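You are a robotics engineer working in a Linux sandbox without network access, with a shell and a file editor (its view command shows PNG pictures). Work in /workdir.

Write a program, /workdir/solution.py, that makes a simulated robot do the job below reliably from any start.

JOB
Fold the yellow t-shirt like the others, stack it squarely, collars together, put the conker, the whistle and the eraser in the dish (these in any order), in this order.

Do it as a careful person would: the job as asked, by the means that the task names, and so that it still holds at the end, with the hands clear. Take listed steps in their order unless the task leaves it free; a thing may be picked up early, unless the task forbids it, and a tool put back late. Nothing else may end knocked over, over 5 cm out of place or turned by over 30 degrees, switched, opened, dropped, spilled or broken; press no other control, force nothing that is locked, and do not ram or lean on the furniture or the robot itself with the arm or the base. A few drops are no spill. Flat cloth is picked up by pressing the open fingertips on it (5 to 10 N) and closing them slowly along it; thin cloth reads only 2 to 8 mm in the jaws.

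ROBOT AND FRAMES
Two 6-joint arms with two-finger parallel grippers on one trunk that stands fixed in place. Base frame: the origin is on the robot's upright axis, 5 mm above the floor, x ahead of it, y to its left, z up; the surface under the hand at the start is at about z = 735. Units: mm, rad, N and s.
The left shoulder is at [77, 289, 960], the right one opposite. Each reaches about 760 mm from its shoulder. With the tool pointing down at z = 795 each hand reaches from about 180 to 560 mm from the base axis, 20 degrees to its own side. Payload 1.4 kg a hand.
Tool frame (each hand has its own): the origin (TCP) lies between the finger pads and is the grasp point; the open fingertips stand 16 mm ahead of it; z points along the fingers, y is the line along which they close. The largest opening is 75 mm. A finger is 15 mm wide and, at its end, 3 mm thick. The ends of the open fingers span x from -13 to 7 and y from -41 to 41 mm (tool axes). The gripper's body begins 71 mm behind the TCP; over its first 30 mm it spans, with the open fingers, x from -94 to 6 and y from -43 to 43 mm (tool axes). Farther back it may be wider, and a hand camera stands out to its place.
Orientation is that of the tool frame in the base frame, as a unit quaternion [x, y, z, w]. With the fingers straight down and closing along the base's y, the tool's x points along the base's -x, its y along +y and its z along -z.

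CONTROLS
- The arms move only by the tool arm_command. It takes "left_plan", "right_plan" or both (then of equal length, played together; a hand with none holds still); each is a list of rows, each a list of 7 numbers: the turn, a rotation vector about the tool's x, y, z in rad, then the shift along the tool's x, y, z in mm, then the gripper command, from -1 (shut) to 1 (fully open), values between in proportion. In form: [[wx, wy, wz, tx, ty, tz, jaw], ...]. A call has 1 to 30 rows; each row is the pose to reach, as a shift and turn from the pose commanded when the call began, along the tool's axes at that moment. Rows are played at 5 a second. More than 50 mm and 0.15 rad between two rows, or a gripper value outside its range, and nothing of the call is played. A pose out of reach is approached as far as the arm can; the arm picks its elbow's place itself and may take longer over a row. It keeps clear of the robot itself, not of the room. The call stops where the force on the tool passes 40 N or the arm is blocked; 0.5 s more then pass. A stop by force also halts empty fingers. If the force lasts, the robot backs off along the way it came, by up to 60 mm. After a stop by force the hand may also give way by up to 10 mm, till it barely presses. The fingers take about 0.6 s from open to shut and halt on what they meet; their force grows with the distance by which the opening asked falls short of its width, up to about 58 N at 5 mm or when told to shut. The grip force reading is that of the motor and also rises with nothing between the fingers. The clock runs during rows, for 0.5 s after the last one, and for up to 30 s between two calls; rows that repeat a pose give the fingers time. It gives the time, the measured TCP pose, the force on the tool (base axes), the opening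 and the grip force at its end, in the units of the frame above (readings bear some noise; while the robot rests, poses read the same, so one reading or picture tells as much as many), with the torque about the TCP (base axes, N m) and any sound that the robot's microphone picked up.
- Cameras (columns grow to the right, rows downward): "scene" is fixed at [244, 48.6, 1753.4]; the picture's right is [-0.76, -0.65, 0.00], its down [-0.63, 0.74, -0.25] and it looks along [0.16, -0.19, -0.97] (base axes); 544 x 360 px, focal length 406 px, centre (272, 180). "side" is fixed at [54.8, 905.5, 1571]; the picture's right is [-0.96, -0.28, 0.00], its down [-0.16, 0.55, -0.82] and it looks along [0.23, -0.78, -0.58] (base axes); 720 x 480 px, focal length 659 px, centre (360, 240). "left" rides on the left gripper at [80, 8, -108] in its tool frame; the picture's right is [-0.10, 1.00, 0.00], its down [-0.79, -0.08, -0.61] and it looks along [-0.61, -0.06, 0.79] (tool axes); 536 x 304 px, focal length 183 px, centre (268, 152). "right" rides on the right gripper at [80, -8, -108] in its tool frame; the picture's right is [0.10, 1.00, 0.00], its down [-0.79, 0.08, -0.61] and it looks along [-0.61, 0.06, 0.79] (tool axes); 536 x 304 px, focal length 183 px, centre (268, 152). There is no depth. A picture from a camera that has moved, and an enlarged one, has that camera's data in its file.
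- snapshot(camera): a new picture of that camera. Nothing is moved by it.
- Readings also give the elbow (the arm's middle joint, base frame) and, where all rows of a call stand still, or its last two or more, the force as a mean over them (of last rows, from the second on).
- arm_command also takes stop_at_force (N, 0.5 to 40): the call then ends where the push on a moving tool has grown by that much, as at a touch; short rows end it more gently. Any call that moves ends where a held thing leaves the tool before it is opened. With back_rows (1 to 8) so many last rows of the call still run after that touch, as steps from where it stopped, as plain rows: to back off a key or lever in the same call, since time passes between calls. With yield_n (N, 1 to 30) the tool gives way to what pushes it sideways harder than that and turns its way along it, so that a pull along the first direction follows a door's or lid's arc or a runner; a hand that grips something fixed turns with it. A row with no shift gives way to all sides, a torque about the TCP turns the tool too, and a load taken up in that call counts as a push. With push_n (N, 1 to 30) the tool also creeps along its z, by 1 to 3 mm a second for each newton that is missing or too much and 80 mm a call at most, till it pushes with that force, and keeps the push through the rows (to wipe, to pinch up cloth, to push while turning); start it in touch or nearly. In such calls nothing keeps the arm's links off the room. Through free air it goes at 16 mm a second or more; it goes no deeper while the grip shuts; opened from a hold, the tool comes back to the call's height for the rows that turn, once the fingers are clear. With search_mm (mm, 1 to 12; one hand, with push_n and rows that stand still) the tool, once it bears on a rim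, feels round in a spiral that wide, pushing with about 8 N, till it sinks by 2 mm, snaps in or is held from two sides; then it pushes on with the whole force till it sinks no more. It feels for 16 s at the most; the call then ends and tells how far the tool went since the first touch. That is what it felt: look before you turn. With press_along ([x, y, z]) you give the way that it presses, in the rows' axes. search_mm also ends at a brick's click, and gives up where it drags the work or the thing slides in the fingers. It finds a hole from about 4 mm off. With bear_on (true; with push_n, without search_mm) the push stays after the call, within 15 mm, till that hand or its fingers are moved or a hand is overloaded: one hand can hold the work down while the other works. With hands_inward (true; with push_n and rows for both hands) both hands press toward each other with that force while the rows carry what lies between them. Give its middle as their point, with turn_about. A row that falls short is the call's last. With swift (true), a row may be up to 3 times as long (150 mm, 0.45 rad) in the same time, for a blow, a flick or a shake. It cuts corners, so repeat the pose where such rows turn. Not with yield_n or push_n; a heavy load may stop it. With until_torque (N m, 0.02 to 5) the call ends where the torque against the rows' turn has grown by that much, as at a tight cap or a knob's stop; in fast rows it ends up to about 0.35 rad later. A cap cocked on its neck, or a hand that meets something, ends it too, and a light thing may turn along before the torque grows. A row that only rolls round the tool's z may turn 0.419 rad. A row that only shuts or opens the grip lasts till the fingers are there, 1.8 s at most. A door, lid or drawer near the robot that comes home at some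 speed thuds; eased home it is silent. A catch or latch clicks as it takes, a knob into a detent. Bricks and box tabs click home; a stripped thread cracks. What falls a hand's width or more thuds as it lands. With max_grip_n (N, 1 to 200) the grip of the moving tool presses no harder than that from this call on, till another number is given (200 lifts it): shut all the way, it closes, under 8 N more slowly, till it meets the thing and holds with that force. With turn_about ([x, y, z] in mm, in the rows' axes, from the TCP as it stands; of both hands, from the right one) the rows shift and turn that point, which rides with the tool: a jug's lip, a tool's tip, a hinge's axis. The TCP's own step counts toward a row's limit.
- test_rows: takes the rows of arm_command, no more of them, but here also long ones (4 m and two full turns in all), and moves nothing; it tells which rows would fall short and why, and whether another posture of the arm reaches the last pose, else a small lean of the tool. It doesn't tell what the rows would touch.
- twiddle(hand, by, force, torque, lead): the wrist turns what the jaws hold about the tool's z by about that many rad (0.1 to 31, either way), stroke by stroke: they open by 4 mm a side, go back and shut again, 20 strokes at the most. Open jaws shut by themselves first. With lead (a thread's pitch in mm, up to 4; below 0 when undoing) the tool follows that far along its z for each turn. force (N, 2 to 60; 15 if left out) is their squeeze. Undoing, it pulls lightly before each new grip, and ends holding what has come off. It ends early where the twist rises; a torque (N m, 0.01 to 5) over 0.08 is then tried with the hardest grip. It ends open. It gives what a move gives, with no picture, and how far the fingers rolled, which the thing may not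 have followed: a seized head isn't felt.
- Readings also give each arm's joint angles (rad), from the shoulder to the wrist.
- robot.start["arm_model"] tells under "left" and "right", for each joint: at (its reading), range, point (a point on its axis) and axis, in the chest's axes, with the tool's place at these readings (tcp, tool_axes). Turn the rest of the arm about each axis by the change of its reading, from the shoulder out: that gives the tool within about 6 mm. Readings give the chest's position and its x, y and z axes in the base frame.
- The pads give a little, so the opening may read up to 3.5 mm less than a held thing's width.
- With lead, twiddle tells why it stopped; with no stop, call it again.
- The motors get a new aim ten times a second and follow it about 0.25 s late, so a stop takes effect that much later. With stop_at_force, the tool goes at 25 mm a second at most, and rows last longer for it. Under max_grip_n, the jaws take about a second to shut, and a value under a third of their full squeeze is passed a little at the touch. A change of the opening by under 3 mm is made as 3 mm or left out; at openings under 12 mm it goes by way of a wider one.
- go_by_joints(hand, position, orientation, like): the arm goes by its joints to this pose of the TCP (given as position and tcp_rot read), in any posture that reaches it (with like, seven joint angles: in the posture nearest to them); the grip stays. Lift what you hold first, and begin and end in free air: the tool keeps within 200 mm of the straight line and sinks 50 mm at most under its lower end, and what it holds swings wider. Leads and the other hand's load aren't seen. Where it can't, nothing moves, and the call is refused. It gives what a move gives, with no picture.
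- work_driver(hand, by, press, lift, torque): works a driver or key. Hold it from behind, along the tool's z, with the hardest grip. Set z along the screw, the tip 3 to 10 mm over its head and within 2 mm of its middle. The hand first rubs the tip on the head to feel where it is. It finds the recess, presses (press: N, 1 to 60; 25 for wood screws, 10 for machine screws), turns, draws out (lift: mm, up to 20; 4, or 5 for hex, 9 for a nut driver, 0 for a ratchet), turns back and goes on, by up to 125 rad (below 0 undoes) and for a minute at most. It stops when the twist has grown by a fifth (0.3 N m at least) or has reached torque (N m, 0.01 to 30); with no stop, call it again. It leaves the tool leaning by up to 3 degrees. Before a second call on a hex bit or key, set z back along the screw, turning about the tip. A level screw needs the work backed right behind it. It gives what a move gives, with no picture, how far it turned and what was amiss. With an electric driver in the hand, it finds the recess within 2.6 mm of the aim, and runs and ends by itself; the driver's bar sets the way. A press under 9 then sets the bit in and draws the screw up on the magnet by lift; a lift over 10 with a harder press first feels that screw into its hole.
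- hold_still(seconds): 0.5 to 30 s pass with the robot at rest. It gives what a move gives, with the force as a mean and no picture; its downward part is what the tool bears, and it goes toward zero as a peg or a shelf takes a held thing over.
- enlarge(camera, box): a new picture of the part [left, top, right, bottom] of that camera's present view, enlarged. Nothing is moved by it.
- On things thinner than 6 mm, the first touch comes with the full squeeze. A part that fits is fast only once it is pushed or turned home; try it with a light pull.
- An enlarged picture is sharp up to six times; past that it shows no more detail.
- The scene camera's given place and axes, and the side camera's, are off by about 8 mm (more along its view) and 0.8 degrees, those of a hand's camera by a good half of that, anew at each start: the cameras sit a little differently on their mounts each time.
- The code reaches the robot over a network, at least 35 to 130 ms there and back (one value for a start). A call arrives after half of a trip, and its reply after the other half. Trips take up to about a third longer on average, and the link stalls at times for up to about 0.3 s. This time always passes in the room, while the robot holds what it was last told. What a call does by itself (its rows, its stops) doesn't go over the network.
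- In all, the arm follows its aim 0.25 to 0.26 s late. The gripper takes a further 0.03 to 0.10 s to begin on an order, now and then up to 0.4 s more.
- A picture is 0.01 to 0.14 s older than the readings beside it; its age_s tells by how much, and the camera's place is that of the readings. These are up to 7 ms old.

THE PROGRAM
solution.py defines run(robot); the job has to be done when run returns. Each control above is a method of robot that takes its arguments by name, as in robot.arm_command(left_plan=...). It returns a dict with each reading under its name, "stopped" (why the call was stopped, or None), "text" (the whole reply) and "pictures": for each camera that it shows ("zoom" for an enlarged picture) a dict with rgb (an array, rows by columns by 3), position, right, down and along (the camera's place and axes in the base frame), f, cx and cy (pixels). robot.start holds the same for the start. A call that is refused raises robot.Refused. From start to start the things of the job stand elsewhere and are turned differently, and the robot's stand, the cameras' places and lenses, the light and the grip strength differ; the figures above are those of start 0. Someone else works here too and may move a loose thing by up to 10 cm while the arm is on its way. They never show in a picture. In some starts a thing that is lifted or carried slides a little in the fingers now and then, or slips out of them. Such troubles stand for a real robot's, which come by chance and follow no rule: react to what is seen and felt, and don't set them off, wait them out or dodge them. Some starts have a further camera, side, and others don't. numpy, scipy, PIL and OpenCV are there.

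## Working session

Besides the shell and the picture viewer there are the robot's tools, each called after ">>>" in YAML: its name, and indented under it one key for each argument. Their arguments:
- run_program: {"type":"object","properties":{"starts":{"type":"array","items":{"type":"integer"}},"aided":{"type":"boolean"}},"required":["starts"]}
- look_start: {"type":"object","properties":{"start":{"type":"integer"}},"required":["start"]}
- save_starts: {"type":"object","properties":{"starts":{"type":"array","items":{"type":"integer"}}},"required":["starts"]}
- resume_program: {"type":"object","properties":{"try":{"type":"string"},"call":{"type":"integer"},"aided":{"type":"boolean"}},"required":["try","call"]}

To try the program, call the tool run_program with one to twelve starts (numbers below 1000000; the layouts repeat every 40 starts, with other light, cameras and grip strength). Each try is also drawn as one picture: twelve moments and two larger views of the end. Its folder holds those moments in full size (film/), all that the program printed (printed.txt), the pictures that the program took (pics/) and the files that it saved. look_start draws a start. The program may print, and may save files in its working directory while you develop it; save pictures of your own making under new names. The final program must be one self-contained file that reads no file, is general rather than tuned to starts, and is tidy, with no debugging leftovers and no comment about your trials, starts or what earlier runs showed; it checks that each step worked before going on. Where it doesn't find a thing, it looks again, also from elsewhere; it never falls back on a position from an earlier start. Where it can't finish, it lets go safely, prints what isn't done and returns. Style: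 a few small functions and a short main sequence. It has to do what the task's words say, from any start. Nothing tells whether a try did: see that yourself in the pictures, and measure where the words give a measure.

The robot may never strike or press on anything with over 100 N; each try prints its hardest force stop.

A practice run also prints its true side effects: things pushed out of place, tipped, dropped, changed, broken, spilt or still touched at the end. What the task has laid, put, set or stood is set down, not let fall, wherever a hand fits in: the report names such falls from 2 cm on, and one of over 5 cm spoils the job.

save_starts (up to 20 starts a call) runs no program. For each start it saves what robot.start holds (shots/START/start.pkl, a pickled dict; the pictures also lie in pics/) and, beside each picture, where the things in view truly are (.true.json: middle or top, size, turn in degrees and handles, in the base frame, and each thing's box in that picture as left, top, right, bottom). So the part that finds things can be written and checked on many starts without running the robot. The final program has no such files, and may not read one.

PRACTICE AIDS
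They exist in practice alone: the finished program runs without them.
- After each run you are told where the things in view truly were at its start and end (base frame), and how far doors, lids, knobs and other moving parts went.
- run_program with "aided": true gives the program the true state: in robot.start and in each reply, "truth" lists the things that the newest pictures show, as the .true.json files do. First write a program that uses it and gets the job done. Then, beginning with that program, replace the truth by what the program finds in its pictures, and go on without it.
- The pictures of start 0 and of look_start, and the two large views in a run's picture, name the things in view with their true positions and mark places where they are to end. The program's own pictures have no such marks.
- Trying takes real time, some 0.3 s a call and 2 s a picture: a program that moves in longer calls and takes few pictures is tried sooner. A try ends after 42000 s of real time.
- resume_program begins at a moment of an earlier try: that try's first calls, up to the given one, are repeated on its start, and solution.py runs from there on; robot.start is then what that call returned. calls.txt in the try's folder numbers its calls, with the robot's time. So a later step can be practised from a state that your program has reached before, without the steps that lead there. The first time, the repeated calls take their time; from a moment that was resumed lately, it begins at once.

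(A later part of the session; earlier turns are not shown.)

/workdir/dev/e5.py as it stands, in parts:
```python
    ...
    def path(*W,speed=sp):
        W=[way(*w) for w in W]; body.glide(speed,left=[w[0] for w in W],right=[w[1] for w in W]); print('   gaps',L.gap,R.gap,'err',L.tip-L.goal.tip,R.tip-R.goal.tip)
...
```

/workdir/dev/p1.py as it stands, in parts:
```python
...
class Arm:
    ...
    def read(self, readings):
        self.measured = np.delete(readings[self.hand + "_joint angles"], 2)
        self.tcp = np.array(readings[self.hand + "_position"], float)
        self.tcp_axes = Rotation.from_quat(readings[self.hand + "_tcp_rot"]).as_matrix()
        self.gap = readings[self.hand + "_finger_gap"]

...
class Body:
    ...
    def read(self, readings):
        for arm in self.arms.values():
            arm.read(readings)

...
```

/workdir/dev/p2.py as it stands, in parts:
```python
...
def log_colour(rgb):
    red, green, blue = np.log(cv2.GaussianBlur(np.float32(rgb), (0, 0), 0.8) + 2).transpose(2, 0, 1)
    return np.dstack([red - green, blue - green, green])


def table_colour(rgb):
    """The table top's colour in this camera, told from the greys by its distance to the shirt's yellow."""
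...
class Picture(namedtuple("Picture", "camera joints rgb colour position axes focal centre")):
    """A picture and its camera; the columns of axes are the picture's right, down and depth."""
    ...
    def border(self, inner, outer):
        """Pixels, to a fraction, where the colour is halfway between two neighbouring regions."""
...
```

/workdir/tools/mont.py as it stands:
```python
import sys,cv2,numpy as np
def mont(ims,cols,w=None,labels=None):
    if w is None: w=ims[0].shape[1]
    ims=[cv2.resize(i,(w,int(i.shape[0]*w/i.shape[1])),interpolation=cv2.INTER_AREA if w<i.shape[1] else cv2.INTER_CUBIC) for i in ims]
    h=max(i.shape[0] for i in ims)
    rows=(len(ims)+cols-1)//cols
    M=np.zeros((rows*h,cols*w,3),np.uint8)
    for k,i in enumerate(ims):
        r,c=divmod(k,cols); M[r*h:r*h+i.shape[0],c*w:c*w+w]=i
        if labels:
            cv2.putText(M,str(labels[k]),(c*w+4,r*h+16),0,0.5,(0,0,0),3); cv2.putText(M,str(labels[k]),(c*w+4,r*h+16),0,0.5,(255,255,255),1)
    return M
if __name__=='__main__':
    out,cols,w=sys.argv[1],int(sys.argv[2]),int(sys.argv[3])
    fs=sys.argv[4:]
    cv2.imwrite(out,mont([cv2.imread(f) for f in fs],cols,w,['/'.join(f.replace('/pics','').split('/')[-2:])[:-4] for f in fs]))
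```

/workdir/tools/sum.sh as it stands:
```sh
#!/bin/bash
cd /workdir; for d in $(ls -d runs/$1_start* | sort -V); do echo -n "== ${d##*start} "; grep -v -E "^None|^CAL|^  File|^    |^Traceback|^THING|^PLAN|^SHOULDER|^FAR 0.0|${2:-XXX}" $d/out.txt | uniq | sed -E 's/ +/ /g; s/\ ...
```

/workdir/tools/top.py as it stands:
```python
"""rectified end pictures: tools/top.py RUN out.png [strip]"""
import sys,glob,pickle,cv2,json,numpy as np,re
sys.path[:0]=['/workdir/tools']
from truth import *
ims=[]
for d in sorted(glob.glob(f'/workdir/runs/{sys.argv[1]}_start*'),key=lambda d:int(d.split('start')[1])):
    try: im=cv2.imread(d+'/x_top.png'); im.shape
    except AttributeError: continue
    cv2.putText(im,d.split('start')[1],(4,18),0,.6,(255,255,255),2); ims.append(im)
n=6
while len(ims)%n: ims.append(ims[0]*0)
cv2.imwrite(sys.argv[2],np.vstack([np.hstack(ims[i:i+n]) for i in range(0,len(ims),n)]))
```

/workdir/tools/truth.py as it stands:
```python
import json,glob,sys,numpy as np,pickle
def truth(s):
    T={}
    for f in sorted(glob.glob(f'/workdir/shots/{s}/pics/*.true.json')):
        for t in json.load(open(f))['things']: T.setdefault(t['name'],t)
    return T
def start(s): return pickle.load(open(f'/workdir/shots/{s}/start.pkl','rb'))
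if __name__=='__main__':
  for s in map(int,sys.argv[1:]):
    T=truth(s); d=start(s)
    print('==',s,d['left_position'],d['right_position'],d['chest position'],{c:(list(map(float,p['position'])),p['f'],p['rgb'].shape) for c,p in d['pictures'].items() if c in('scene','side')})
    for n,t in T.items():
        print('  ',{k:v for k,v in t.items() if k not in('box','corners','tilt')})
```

```bash
cd /workdir && for d in $(ls -d runs/016_start* | sort -V); do echo -n "== ${d##*start} "; grep -v -E "^CAL|^SHIRT|^PLAN" $d/out.txt | sed -E 's/ +/ /g; s/\. / /g; s/\.\]/]/g; s/, /,/g; s/\.0//g; s/PINCH (.)[a-z]*/P\1/' | cut -c1-150 | tr '\n' '|'; echo; done; python3 tools/top.py 016 view/a.png; python3 tools/corn.py 016
```

```text
== 0 SEEN shirt l 2.6 [231 6] 1|Pl 3.5 85 14|Pr 3.3 85 26|HOLD 3.5 3.3|SEEN half s 2.4 [329 78] 0|SEEN half l 2.5 [337 85] 0|Pl 4.6 0 32|Pr 4 90 30|HOLD 4.4 3.7|FINAL [-99 -83] [114 109] [213 193]|THING r [271 -88] 30 29 [-1 -2] h 62 0|GOT 31.7 [2 2 2]|SEEN dish r 3.2 [4 6] -4|THING r [348 -75] 50 24 [-3 -1] h -26 -10|GOT 0 [ 5 -4 -17]|Trying again,as the fingers missed a small thing|THING r [431 -63] 47 23 [ 2 -0] h 142 -10|GOT 19.1 [-1 1 -1]|SEEN dish r 3.1 [-4 7] 0|THING r [349 -72] 51 24 [-4 -0] h -11 20|GOT 20 [ 3 -2 2]|SEEN dish r 1.9 [-25 7] 1|SEEN dish r 2.7 [31 5] -3|SEEN dish r 2.2 [-8 -5] 5|
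== 1 SEEN shirt s 3.2 [227 -5] 0|SEEN shirt l 3.1 [232 3] 0|Pl 3.5 85 14|Pr 2.8 50 30|HOLD 3.1 2.8|SEEN half s 2.1 [335 77] 0|SEEN half l 2 [337 82] 1|Pl 7.7 0 32|Pr 3.8 90 30|HOLD 3.8 3.5|FINAL [-119 -102] [ 95 103] [214 205]|THING r [ 445 -126] 53 25 [-1 -1] h 118 0|GOT 19.9 [-1 3 2]|SEEN dish r 3.8 [-4 2] 0|THING r [360 -61] 30 29 [-4 1] h 35 0|GOT 31.5 [4 1 3]|SEEN dish r 1.8 [-8 3] 0|THING r [432 -29] 47 24 [ 2 -3] h 102 0|GOT 18.9 [-4 3 3]|SEEN dish r 2.8 [1 9] -3|
== 2 SEEN shirt s 3.1 [226 -13] 0|SEEN shirt l 3.2 [230 5] 0|Pl 3.3 85 14|Pr 3.6 80 34|HOLD 3.3 3.3|SEEN half s 2.1 [330 73] -5|SEEN half l 2.3 [338 84] 2|Pl 6.3 0 32|Pr 6 90 32|HOLD 3.9 4.5|FINAL [-115 -86] [114 105] [230 191]|THING r [ 440 -115] 30 29 [-5 -8] h 82 0|GOT 31.2 [1 2 1]|SEEN dish r 1.9 [ 5 -10] -1|THING r [441 -14] 47 22 [-4 0] h 13 0|GOT 18.9 [-1 -1 1]|SEEN dish r 2.5 [ 4 -13] 2|THING r [381 -11] 52 24 [-3 -3] h -44 0|GOT 19.5 [ 1 -2 2]|SEEN dish r 1.1 [ -1 -11] -1|
== 3 SEEN shirt l 3.4 [230 7] 0|Pl 3.6 85 14|Pr 3 75 38|HOLD 3.3 2.6|SEEN half s 2 [333 83] 1|SEEN half l 2.5 [330 84] 1|Pl 6.9 0 32|Pr 4 90 30|HOLD 5.9 4|FINAL [-123 -89] [117 107] [240 196]|THING r [ 376 -108] 31 29 [ 1 -7] h 92 0|GOT 31.4 [0 2 1]|SEEN dish r 2.7 [-3 -2] -1|THING r [410 -37] 45 24 [-6 -4] h 18 20|GOT 19.1 [4 0 2]|SEEN dish r 2.8 [-4 0] 1|THING r [323 -44] 52 24 [-2 -1] h 41 0|GOT 20.1 [1 2 1]|SEEN dish r 3.2 [-7 -1] 1|
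== 4 THING l [422 73] 28 27 [-4 -0] h -25 0|GOT 31.5 [-0 1 2]|SEEN shirt s 3.2 [228 -12] 0|SEEN shirt l 3.1 [229 1] 0|Pl 3.6 85 14|Pr 3.4 60 28|HOLD 3.5 3.2|SEEN half s 2.1 [334 80] 0|SEEN half l 2.7 [339 83] 0|Pl 6.7 0 32|Pr 4.8 90 30|HOLD 4.3 4.5|FINAL [-126 -101] [115 100] [240 201]|THING r [410 -72] 29 27 [-7 2] h -2 0|GOT 0 [ 2 7 -10]|Trying again,as the fingers missed a small thing|THING r [297 -42] 46 27 [0 3] h 73 10|GOT 19.2 [2 2 1]|SEEN dish r 2.4 [6 2] 0|THING r [423 -8] 31 29 [-9 2] h 5 20|GOT 30.7 [ 2 -0 1]|SEEN dish r 1.7 [-1 2] 0|THING r [367 -37] 52 24 [1 3] h 35 20|GOT 19.6 [ 4 -0 2]|SEEN dish r 3.6 [12 1] -1|
== 6 THING l [284 209] 46 24 [ 3 -2] h -80 0|GOT 18.9 [-0 -3 1]|THING l [413 159] 31 28 [ 2 -5] h 0 0|GOT 31.1 [1 2 3]|THING l [495 163] 53 23 [ 2 -5] h -5 0|GOT 19.5 [ 2 -0 2]|SEEN shirt s 2.7 [215 -24] 0|SEEN shirt l 3.2 [228 -0] 0|Pl 3.4 85 14|Pr 3.1 85 26|HOLD 3.1 2.9|SEEN half s 2.2 [330 75] -1|SEEN half l 3.1 [335 86] 0|Pl 5.7 0 32|Pr 4 140 30|HOLD 5 3.8|FINAL [-122 -87] [111 113] [233 199]|THING l [388 48] 30 28 [ 0 -4] h -35 30|GOT 30.4 [ 3 -0 0]|SEEN dish l 3 [-11 2] -1|THING l [444 34] 51 25 [ 1 -3] h 10 30|GOT 43.7 [1 0 0]|SEEN dish l 2.8 [9 5] 0|THING l [328 49] 45 24 [ 2 -5] h -81 0|GOT 19.1 [ 2 -2 3]|SEEN dish l 3.5 [5 0] 0|
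== 7 SEEN shirt l 3.5 [230 4] 0|Pl 3.4 80 24|Pr 3.4 70 34|HOLD 3.4 3.4|SEEN half s 2.2 [331 80] -1|SEEN half l 2.9 [339 82] -1|Pl 4.9 0 32|Pr 4.7 90 30|HOLD 4.4 4.4|FINAL [-107 -85] [123 105] [230 190]|THING r [ 331 -159] 29 28 [-2 0] h 0 0|GOT 32 [ 3 -0 1]|SEEN dish r 2.7 [-4 0] -2|THING r [355 -59] 52 23 [-2 0] h -11 0|GOT 20.3 [ 1 -1 2]|SEEN dish r 2.6 [-3 4] -2|THING r [420 -51] 46 24 [-7 2] h 151 -10|GOT 19.5 [-1 2 2]|SEEN dish r 3.5 [-2 4] -2|
== 9 SEEN shirt l 3 [231 3] 0|Pl 3.6 85 14|Pr 3.2 85 32|HOLD 3.4 3.2|SEEN half s 2.4 [333 76] -3|SEEN half l 2.1 [336 85] 3|Pl 6.4 0 32|Pr 4.8 90 30|HOLD 4.8 4.6|FINAL [-116 -87] [118 113] [234 200]|THING r [293 -58] 31 30 [-2 1] h 88 0|GOT 31.2 [2 3 2]|SEEN dish r 1.7 [-8 -1] -2|THING r [276 4] 52 24 [-4 2] h -7 -10|GOT 19.6 [ 2 -1 2]|SEEN dish r 2.9 [-10 2] -3|THING r [353 8] 48 23 [ 4 -2] h 148 0|GOT 19.2 [-1 0 2]|SEEN dish r 2.7 [-10 -2] -2|
== 10 SEEN shirt s 2.9 [232 -5] 0|SEEN shirt l 2.7 [229 4] 0|Pl 3.8 85 14|Pr 3.8 85 36|HOLD 3.5 3.5|SEEN half s 2.3 [335 74] -3|SEEN half l 2.7 [335 85] 0|Pl 8 0 32|Pr 4.6 90 30|HOLD 4.8 4.2|FINAL [-113 -82] [116 108] [228 191]|THING r [ 403 -180] 29 29 [-10 22] h 98 0|GOT 31.4 [-0 1 1]|SEEN dish r 2.7 [2 2] -1|THING r [ 454 -179] 55 26 [-3 0] h 133 -10|GOT 19.4 [-0 0 1]|SEEN dish r 4.2 [ 7 -2] -2|THING r [398 -97] 48 24 [ 1 -2] h 116 0|GOT 19.2 [-3 1 1]|SEEN dish r 2.4 [ 8 -0] -1|
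== 12 SEEN shirt l 4.4 [230 6] 0|Pl 3.4 85 14|Pr 3.6 85 16|HOLD 3.1 3.4|SEEN half s 1.8 [326 75] -1|SEEN half l 2.3 [335 83] -1|Pl 5.2 0 32|Pr 4.2 90 30|HOLD 4 4|FINAL [-123 -78] [104 103] [227 181]|Trying again,as a small thing is no longer where it was|THING r [283 -13] 46 23 [-4 -2] h 12 -10|GOT 19.1 [3 0 1]|SEEN dish r 4 [-5 2] 0|THING r [398 -16] 31 30 [-1 1] h 54 0|GOT 31.7 [ 1 -2 1]|SEEN dish r 3.4 [-9 1] 0|THING r [ 325 -156] 52 26 [-5 -2] h 22 10|GOT 19.5 [ 3 -1 0]|SEEN dish r 3.7 [-10 2] 0|
== 14 SEEN shirt l 3.8 [229 1] 0|Pl 3.4 85 14|Pr 3.1 85 14|HOLD 3.4 3.1|SEEN half s 2.4 [325 77] -1|SEEN half l 3 [337 80] 0|Pl 7.1 0 32|Pr 4.1 90 30|HOLD 4.1 3.7|FINAL [-107 -86] [114 108] [221 195]|THING r [305 -76] 30 28 [-1 1] h 82 0|GOT 32 [1 1 2]|SEEN dish r 3.2 [-2 3] -1|THING r [ 391 -100] 46 26 [-2 -4] h 68 -10|GOT 18.7 [-0 4 2]|SEEN dish r 4 [-7 4] 0|THING r [378 -37] 52 26 [-4 -0] h 33 0|GOT 20.1 [1 1 2]|SEEN dish r 3.3 [-7 3] -1|
== 19 THING l [342 143] 45 28 [-3 3] h -27 0|GOT 19.4 [ 2 -1 1]|THING l [446 133] 56 22 [-1 -2] h -99 0|GOT 19.8 [ 2 -1 1]|SEEN shirt s 2.5 [218 -22] 0|SEEN shirt l 2.5 [231 5] 0|Pl 3 85 14|Pr 3.4 85 28|HOLD 2.7 3.4|SEEN half s 2.4 [327 74] -5|SEEN half l 2.3 [340 89] 3|Pl 6.5 0 32|Pr 4.6 90 44|HOLD 6.1 4.2|FINAL [-107 -100] [115 100] [223 200]|THING r [343 -16] 32 30 [-0 -4] h 51 0|GOT 31.5 [2 1 3]|SEEN dish r 3.4 [-4 -1] 1|THING r [410 0] 48 25 [ 3 -4] h 130 -10|GOT 19.4 [0 2 2]|SEEN dish r 4.5 [-2 -3] 1|THING r [351 36] 54 23 [ 2 -4] h 84 0|GOT 20.1 [2 0 1]|SEEN dish r 2.9 [-0 -2] 0|
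0 [[-105,89,26],[-88,-68,26],[107,-81,16],[82,104,4]] neck [99, 14] mid [-3, 7] top 60 0.25 FINAL [-99 -83] [114 109] [213 193]
1 [[-114,87,30],[-113,-77,18],[99,-83,10],[78,92,8]] neck [87, -7] mid [-24, -1] top 48 0.27 FINAL [-119 -102] [ 95 103] [214 205]
2 [[-106,88,30],[-96,-81,40],[114,-84,12],[85,104,6]] neck [87, 4] mid [-8, 4] top 46 0.26 FINAL [-115 -86] [114 105] [230 191]
3 [[-106,90,28],[-92,-90,24],[108,-78,18],[85,98,10]] neck [97, 17] mid [-12, 4] top 44 0.28 FINAL [-123 -89] [117 107] [240 196]
4 [[-109,90,18],[-82,-101,18],[102,-74,26],[85,100,2]] neck [94, 9] mid [-15, 0] top 44 0.29 FINAL [-126 -101] [115 100] [240 201]
6 [[-106,95,26],[-82,-84,30],[106,-81,16],[87,105,2]] neck [108, 15] mid [-4, 7] top 46 0.28 FINAL [-122 -87] [111 113] [233 199]
7 [[-106,92,16],[-91,-78,8],[120,-74,12],[87,104,0]] neck [95, 17] mid [-3, 9] top 40 0.26 FINAL [-107 -85] [123 105] [230 190]
9 [[-110,88,18],[-103,-67,26],[104,-83,14],[70,107,20]] neck [96, 24] mid [-9, 6] top 40 0.27 FINAL [-116 -87] [118 113] [234 200]
10 [[-107,86,16],[-87,-78,20],[118,-81,6],[98,95,-4]] neck [93, 15] mid [-2, 4] top 44 0.26 FINAL [-113 -82] [116 108] [228 191]
12 [[-110,90,20],[-112,-58,26],[93,-75,24],[74,94,20]] neck [85, -5] mid [-18, 9] top 46 0.25 FINAL [-123 -78] [104 103] [227 181]
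14 [[-111,84,22],[-70,-73,36],[108,-85,16],[90,98,6]] neck [98, 19] mid [-4, 6] top 54 0.26 FINAL [-107 -86] [114 108] [221 195]
19 [[-100,93,28],[-92,-76,40],[114,-95,2],[104,90,2]] neck [95, 12] mid [-1, 2] top 48 0.27 FINAL [-107 -100] [115 100] [223 200]
{'name': 'folded green t-shirt', 'centre': [595.0, -10.0, 795.0], 'size': [189.0, 229.0, 21.0], 'yaw': -79.0, 'tilt': 0, 'foot_top_z': [784.0, 805.0], 'box': [126, 189, 229, 236]}
```

View /workdir/view/a.png

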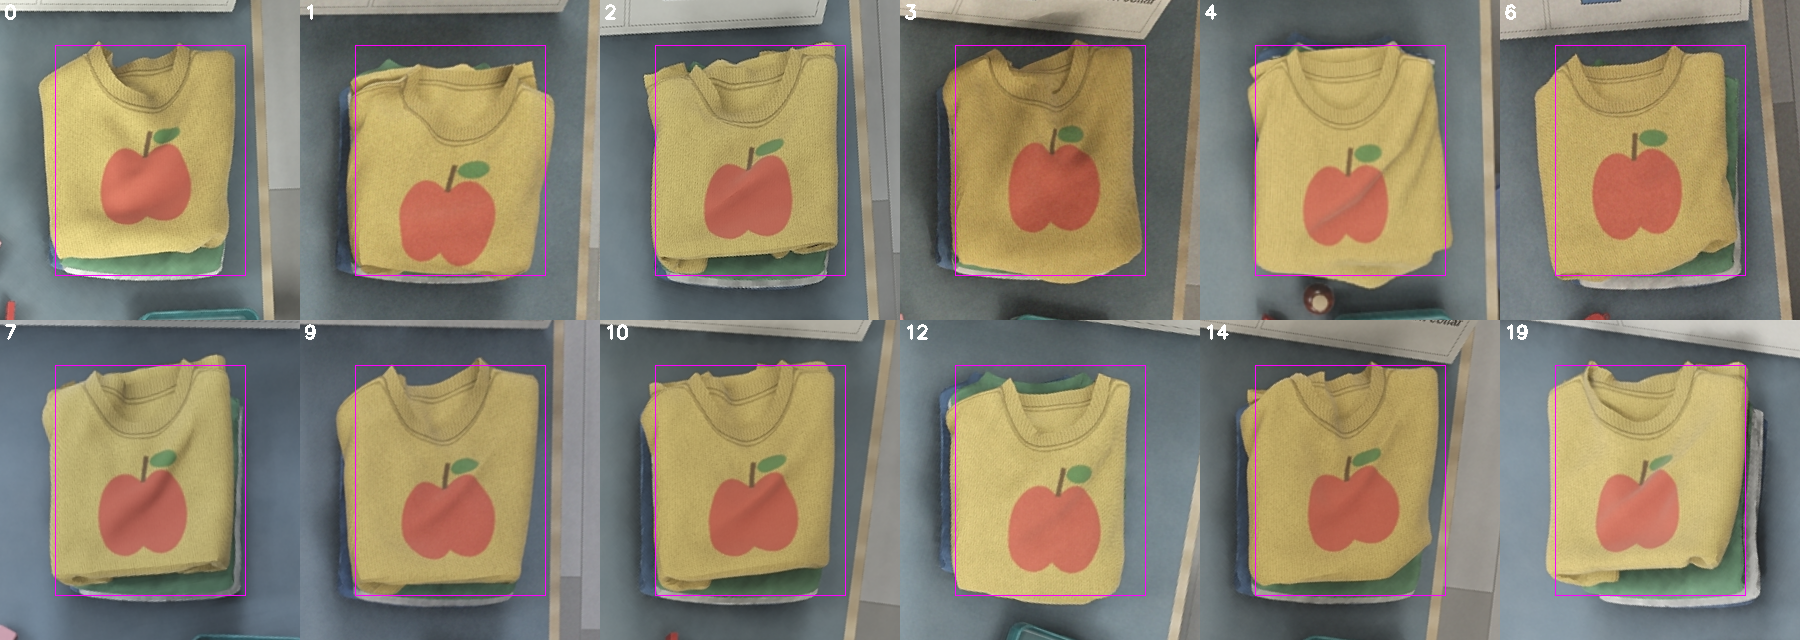

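```bash
cd /workdir && ls runs/016_start0 runs/016_start0/pics | head -80 | tr '\n' ' '; echo; cat tools/corn.py; for s in 0 1 2 3 4 6 7 9 10 12 14 19; do echo -n "$s: "; grep "^SHIRT end" runs/016_start$s/out.txt | sed -E 's/.*neck/neck/; s/open.*//' | tr '\n' ' '; grep ^CAL runs/016_start$s/out.txt | cut -c1-28; done; python3 tools/mont.py view/a.png 4 420 $(ls runs/016_start*/x_9end_side.png | sort -V) runs/016_start0/x_g*_right.png runs/016_start0/x_dish_scene.png
```

```text
runs/016_start0: calls.txt end.pkl film film.png first.pkl half.pkl out.txt pics printed.txt solution.py x_2hang_side.png x_3half_scene.png x_6hang_side.png x_7over_side.png x_9end_scene.png x_9end_side.png x_dish_scene.png x_g5_right.png x_g6_right.png x_g7_right.png x_g8_right.png x_p1_left.png x_p2_right.png x_p3_left.png x_p4_right.png x_top.png  runs/016_start0/pics: 000_left.json 000_left.png 000_right.json 000_right.png 000_scene.json 000_scene.png 000_side.json 000_side.png 004_scene.json 004_scene.png 008_left.json 008_left.png 010_left.json 010_left.png 012_left.json 012_left.png 015_left.json 015_left.png 017_left.json 017_left.png 020_left.json 020_left.png 027_right.json 027_right.png 029_right.json 029_right.png 032_right.json 032_right.png 034_right.json 034_right.png 036_right.json 036_right.png 039_right.json 039_right.png 043_scene.json 043_scene.png 044_side.json 044_side.png 045_scene.json 045_scene.png 046_scene.json 046_scene.png 047_zoom.json 047_zoom.png 048_scene.json 048_scene.png 052_left.json 052_left.png 053_right.json 053_right.png 058_left.json 
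"""true end corners of the shirt in the true top shirt's frame"""
import sys,glob,pickle,re,numpy as np
sys.path[:0]=['/workdir/tools']
from truth import *
EXTRA={2:dict(centre=[645,-206,799],yaw=-92)}
for d in sorted(glob.glob(f'/workdir/runs/{sys.argv[1]}_start*'),key=lambda d:int(d.split('start')[1])):
    n=int(d.split('start')[1])
    try: t=[t for t in pickle.load(open(d+'/end.pkl','rb')) if t['name']=='yellow t-shirt'][0]
    except Exception: continue
    g=None
    for f in glob.glob(f'/workdir/runs/*_start{n}/*.pkl')+glob.glob(f'/workdir/runs/*_start{n%40}/*.pkl'):
        try: g=g or next((t for t in pickle.load(open(f,'rb')) if t['name']=='folded green t-shirt'),None)
        except Exception: pass
    g=g or truth(n%40).get('folded green t-shirt') or EXTRA.get(n)
    if not g: print(n,'?'); continue
    a=np.radians(g['yaw']+90); R=np.array([[np.cos(a),-np.sin(a),0],[np.sin(a),np.cos(a),0],[0,0,1]]); o=np.array(g['centre'])+[0,0,10.5]
    L=lambda p:((np.array(p)-o)@R).round().astype(int).tolist()
    fin=re.findall('FINAL.*',open(d+'/out.txt').read())
    print(n,str(L(t['corners'])).replace(' ',''),'neck',L(t['neck'])[:2],'mid',L(t['centre'])[:2],'top',round(t['top_z']-o[2]),t['lies_open'],re.sub(r'\.| (?= )','',fin[-1]) if fin else '')
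print(g)
0: neck [95.  3. 70.] top 121  CAL [0.1 7.  1.2] 0.8 [ 0.4 
1: neck [ 89. -14.  73.] top 107  CAL [-5.8  4.5  3.1] 0.6 [-0
2: neck [82. -1. 80.] top 109  CAL [ 1.8  2.6 -0.1] 0.7 [-1
3: neck [100.  14.  64.] top 106  CAL [-4.5  1.  -0.2] 0.3 [ 0
4: neck [97.  8. 64.] top 104  CAL [-0.1  1.8  2.9] -0.3 [-
6: neck [105.  20.  64.] top 105  CAL [-10.4   1.8   3. ] 0.5 
7: neck [102.  19.  72.] top 102  CAL [-2.3 -0.4 -0.3] -0.4 [ 
9: neck [100.  18.  67.] top 102  CAL [0.3 6.6 1.1] -0.3 [ 0.4
10: neck [98. 20. 70.] top 107  CAL [ 2.7 -0.6 -1.2] -0.7 [ 
12: neck [ 84. -13.  68.] top 109  CAL [-8.2  2.2  0.4] 1.0 [-0
14: neck [98. 20. 69.] top 116  CAL [1.5 0.3 1.5] -0.1 [ 0.2
19: neck [96.  6. 74.] top 111  CAL [-3.9  4.6 -0.1] 0.9 [-0
```

View /workdir/view/a.png

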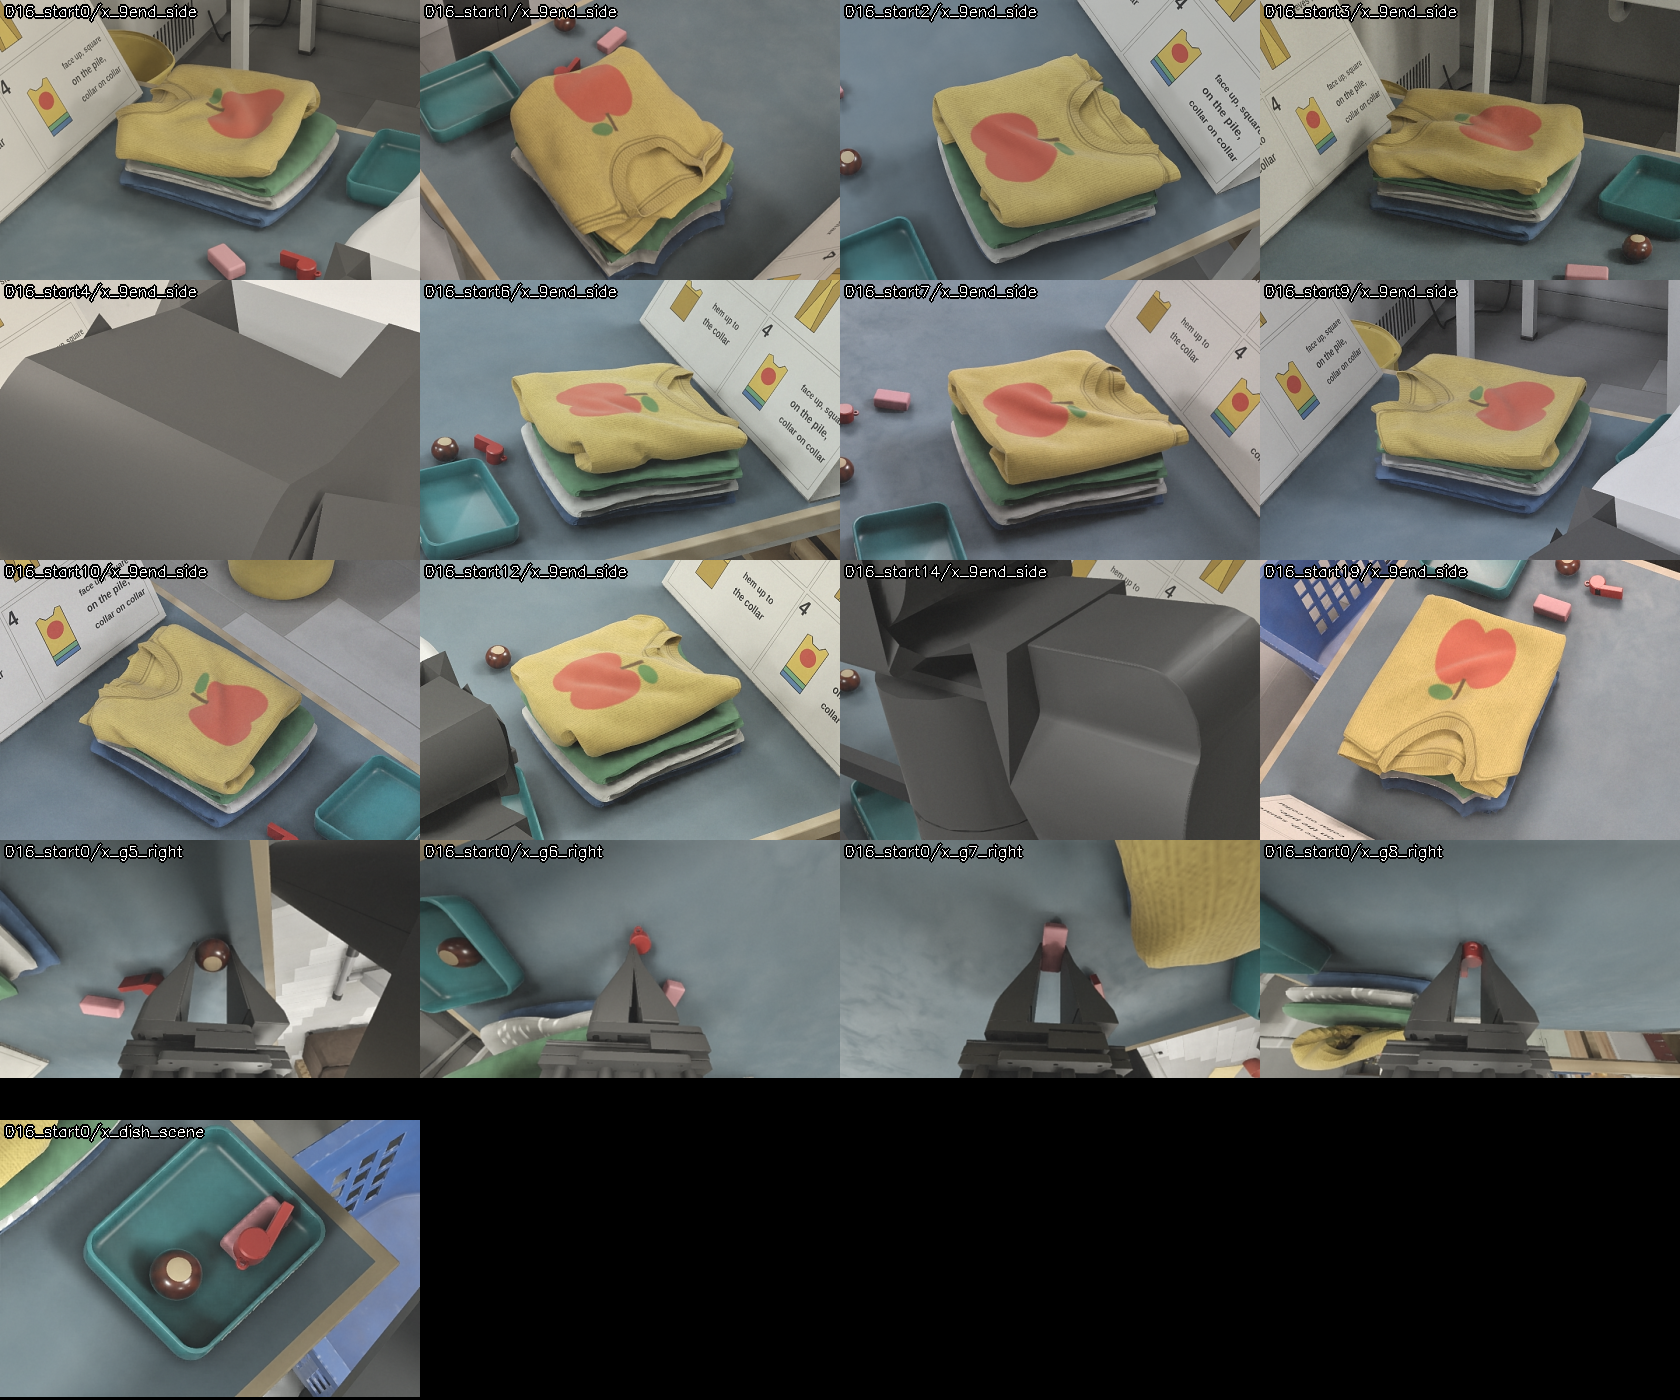

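```bash
cd /workdir && python3 tools/mont.py view/a.png 4 450 $(for s in 3 12 6 0 7 10 9 2; do echo runs/016_start$s/x_6hang_side.png runs/016_start$s/x_7over_side.png; done)
```

```text
(no output)
```

View /workdir/view/a.png

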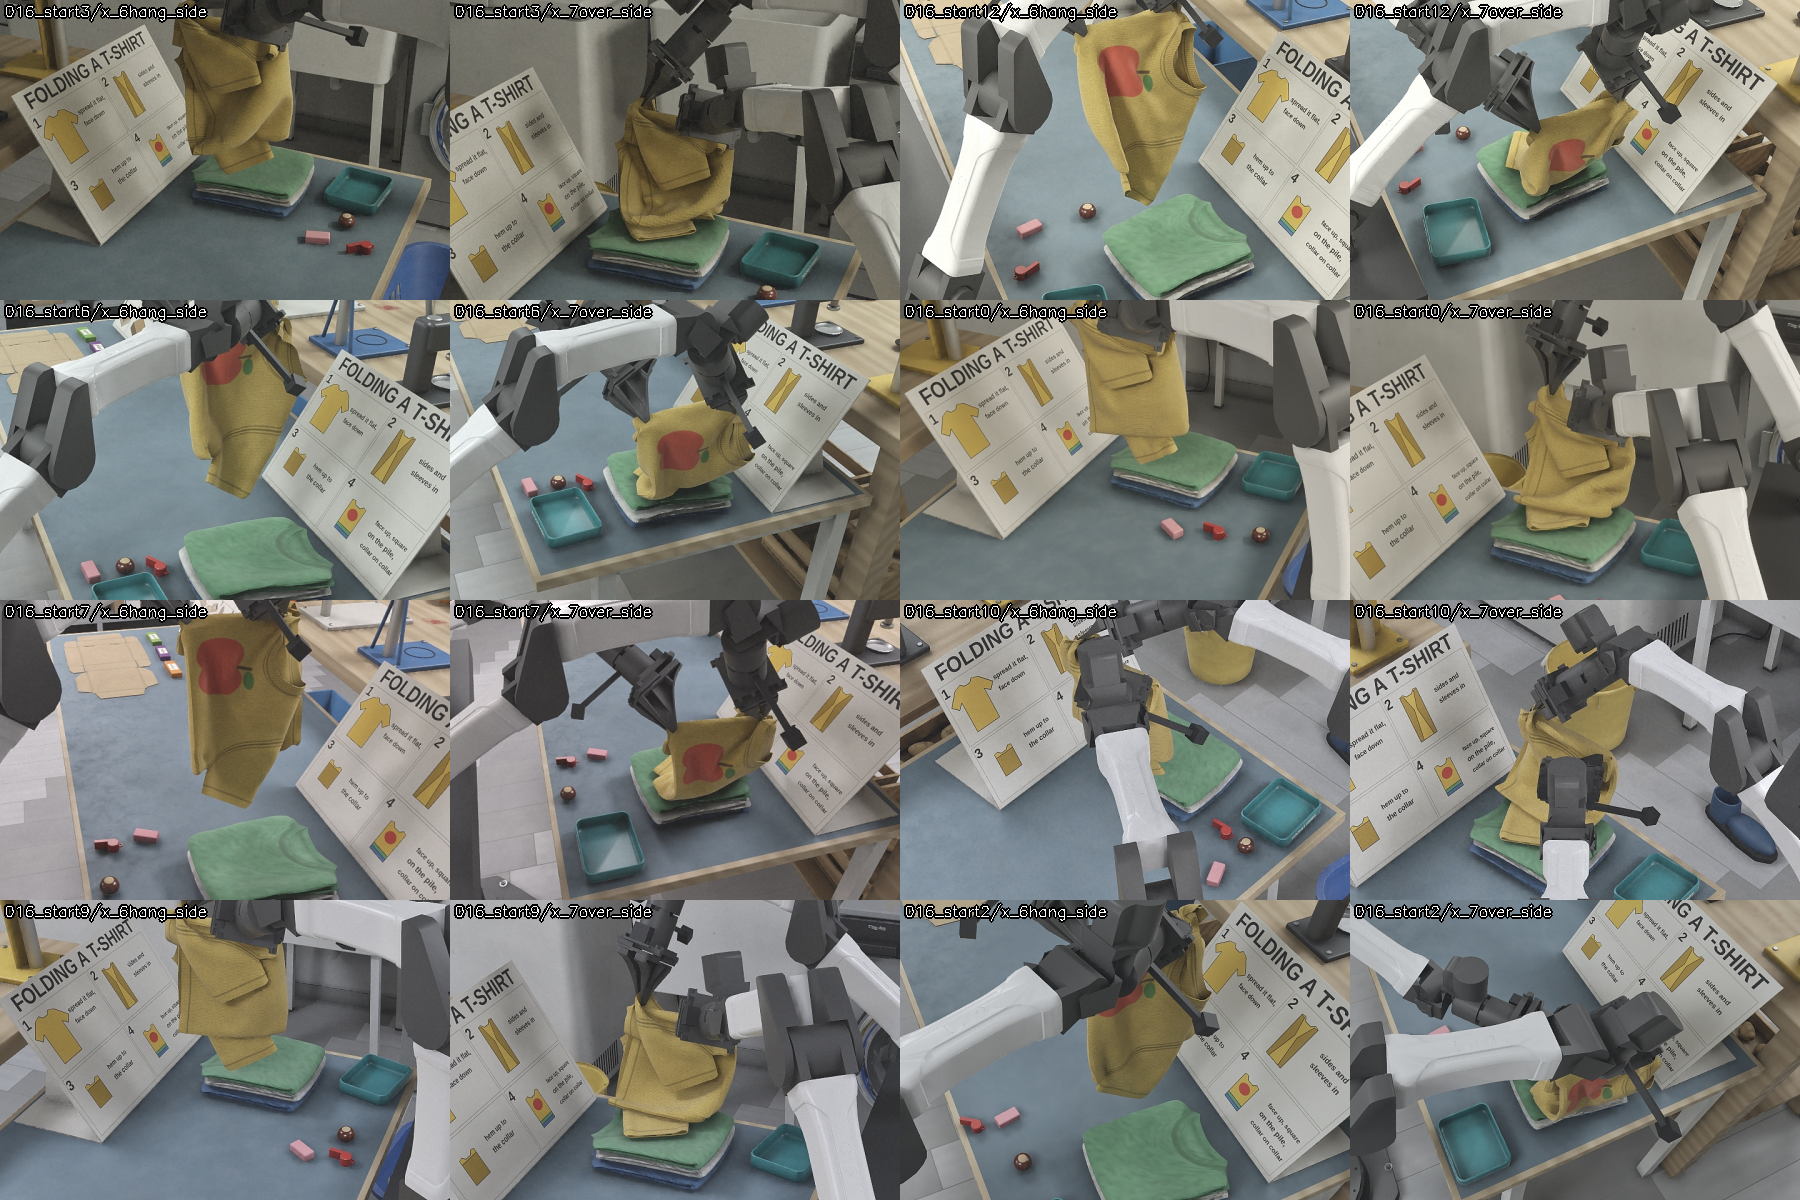

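```bash
cd /workdir && cat dev/e8.py | cut -c1-260; grep -n -o "span[^,]*,[^,]*" runs/01[2-4]_start*/solution.py | grep -v "spans" | sed 's/_start[0-9]*//' | sort -u | cut -c1-200 | head -20; sed -n 70,100p runs/016_start12/calls.txt | cut -c1-200; ls runs/016_start12/pics | sed -n 70,110p | tr '\n' ' '
```

```text
OLD=dict(old=1,K=dict(bS=-92,bH=-68,zr=186,eff=-71,inset=14,g2=70,tl2=20,slack=-4,fold=228,back=17,run=200,hang=212))
VARIANTS={0:dict(turning=-160,zr=150),3:dict(turning=-150,zr=150,D=100),4:dict(turning=-190,zr=130,D=100),6:dict(roll=30),8:dict(turning=-160,zr=155,D=120),9:dict(zr=155,D=60),12:dict(zr=160,tight=-4),7:dict(zr=160),5:dict(zr=155,D=60)}
def shot(tag,frame=None):
    if X.fake: return
    if tag.startswith('pinch'): X.n+=1; snap(tag[5:],'p%d'%X.n)
    elif tag=='slid': snap('scene','0slid')
    elif tag=='1top': pass
    elif frame: report('half',zoom('scene',frame.at(335,0),290,tag),frame)
    else: zoom('side' if 'side' in X.cams else 'scene',(X.body.left.tip+X.body.right.tip)/2*[1,1,0]+[0,0,900],260,tag)
def top_view(scene):
    pic=X.eyes.close_up(scene.pile.at(0,0,70),230); ch=Chart(Frame(scene.pile.at(0,0,78),scene.pile.heading),160,150,1.0)
    im=np.uint8(pic.sample(pic.rgb,ch.points)).transpose(1,0,2)[::-1,::-1,::-1].copy()
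    cv2.rectangle(im,(150-95,160-115),(150+95,160+115),(255,0,255),1); cv2.imwrite('x_top.png',im)
    L=scene.pile.local(next(pic.blobs('yellow',scene.height+72)).points); print('FINAL',L.min(0)[:2].round(),L.max(0)[:2].round(),np.ptp(L,axis=0)[:2].round())
def experiment(body,eyes,shirt):
    X.n=0; V=VARIANTS.get(X.id,{})
    for k,v in V.items(): setattr(J,k,v)
    for k,v in V.get('K',{}).items(): setattr(K,k,v)
    print('OLD' if 'old' in V else V)
    if X.fake:
        global refind_shirt,see_half
        refind_shirt=lambda p,s,n,r:s; see_half=lambda p,h:(h,J.ac,432)
    scene=Scene(body,eyes,shirt.origin[2]); scene.survey(); floor=Floor(scene,shirt)
    if 'old' in V and not X.fake:
        strip=plan_strip(scene,floor); take_fold_line(scene,shirt); fold_sides(scene,strip); stack(scene,*see_strip(scene,strip))
    else:
        half=plan_half(scene,floor)
        print('PLAN',half.at(420,J.bS)[:2],half.heading,'rS',round(body.right.stretch(half.at(420,J.bS))),'last',half.at(J.ac,-J.b)[:2].round(),'blocking',sum(covered(half,t.core) for t in scene.things))
        clear_the_way(scene,floor,half,covered)
        fold_across(scene,bring_near(scene,shirt),half); fold_onto_pile(scene,half)
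    park(body)
    if not X.fake:
        zoom('side',scene.pile.at(0,0,60),160,'9end'); report('end',zoom('scene',scene.pile.at(0,0,60),170,'9end'),scene.pile); top_view(scene)
runs/012/solution.py:1143:span, skew
runs/012/solution.py:223:span, count + 1)[1:] for hand
runs/012/solution.py:952:span, swivel = np.linalg.norm(line) + K.tight
runs/012/solution.py:960:span, across - K.taper * min(height / K.zr
runs/013/solution.py:1141:span, skew
runs/013/solution.py:223:span, count + 1)[1:] for hand
runs/013/solution.py:952:span, swivel = np.linalg.norm(line) + K.tight
runs/013/solution.py:960:span, across - K.taper * min(height / K.zr
runs/014/solution.py:1146:span, skew
runs/014/solution.py:223:span, count + 1)[1:] for hand
runs/014/solution.py:952:span, swivel = np.linalg.norm(line) + K.tight
runs/014/solution.py:960:span, across - K.taper * min(height / K.zr
70 117.2 s snapshot
71 124.0 s arm_command
72 125.8 s arm_command
73 125.9 s enlarge
74 129.6 s arm_command
75 129.7 s enlarge
76 132.8 s arm_command
77 135.6 s arm_command
78 138.2 s arm_command
79 141.7 s arm_command
80 145.7 s arm_command
81 148.9 s arm_command
82 149.1 s enlarge
83 149.2 s enlarge
84 149.4 s snapshot
85 149.5 s enlarge
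86 149.6 s snapshot
87 149.9 s enlarge
88 150.1 s snapshot
89 150.2 s snapshot
90 150.3 s enlarge
91 154.0 s arm_command
92 156.6 s arm_command
93 158.0 s arm_command
94 158.1 s snapshot
95 159.4 s arm_command
96 160.6 s arm_command
97 162.4 s arm_command
98 164.8 s arm_command
99 168.1 s arm_command
100 168.2 s snapshot
078_left.png 079_right.json 079_right.png 084_left.json 084_left.png 085_right.json 085_right.png 089_zoom.json 089_zoom.png 091_zoom.json 091_zoom.png 100_zoom.json 100_zoom.png 101_zoom.json 101_zoom.png 103_scene.json 103_scene.png 104_zoom.json 104_zoom.png 105_scene.json 105_scene.png 106_zoom.json 106_zoom.png 107_scene.json 107_scene.png 108_scene.json 108_scene.png 109_zoom.json 109_zoom.png 113_right.json 113_right.png 121_scene.json 121_scene.png 122_scene.json 122_scene.png 123_zoom.json 123_zoom.png 127_right.json 127_right.png 130_right.json 130_right.png 
```

```bash
cd /workdir && ls runs/016_start0/pics/*right.png | tail -12 | tr '\n' ' '; ls runs/016_start2/pics/*right.png | tail -4 | tr '\n' ' '; cat > tools/dishview.py <<'E'
import sys,json,glob,re
sys.path[:0]=['/workdir/tools']
src=''.join(open(f'/workdir/dev/p{k}.py').read() for k in range(1,7)); exec(src)
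def load(path):
    d=json.load(open(path[:-4]+'.json')); rgb=cv2.imread(path)[...,::-1].copy(); cam=re.findall(r'_([a-z]+)\.png',path)[0]
    first=sorted(glob.glob(path.rsplit('/',1)[0]+f'/*_{cam if cam!="zoom" else "scene"}.png'))[1]
    t=table_colour(cv2.imread(first)[...,::-1])
    return Picture(cam,None,rgb,log_colour(rgb)-t,np.array(d['position'],float),Rotation.from_matrix(np.transpose([d['right'],d['down'],d['along']])).as_matrix(),d['f'],np.array([d['cx'],d['cy']]))
if __name__=='__main__':
    ims=[]
    for p in sys.argv[1:]:
        P=load(p); im=P.rgb[...,::-1].copy()
        for u,v in P.border('dish','table'): im[int(v),int(u)]=(0,0,255)
        ims.append(im)
    while len(ims)%3: ims.append(ims[0]*0)
    cv2.imwrite('/workdir/view/a.png',np.vstack([np.hstack(ims[k:k+3]) for k in range(0,len(ims),3)]))
E
python3 tools/dishview.py $(ls runs/016_start0/pics/*right.png | tail -3) $(ls runs/016_start2/pics/*right.png | tail -7 | sed -n '1p;4p;7p')
```

```text
runs/016_start0/pics/121_right.png runs/016_start0/pics/135_right.png runs/016_start0/pics/140_right.png runs/016_start0/pics/142_right.png runs/016_start0/pics/157_right.png runs/016_start0/pics/159_right.png runs/016_start0/pics/161_right.png runs/016_start0/pics/173_right.png runs/016_start0/pics/175_right.png runs/016_start0/pics/178_right.png runs/016_start0/pics/181_right.png runs/016_start0/pics/185_right.png runs/016_start2/pics/163_right.png runs/016_start2/pics/168_right.png runs/016_start2/pics/172_right.png runs/016_start2/pics/175_right.png 
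```

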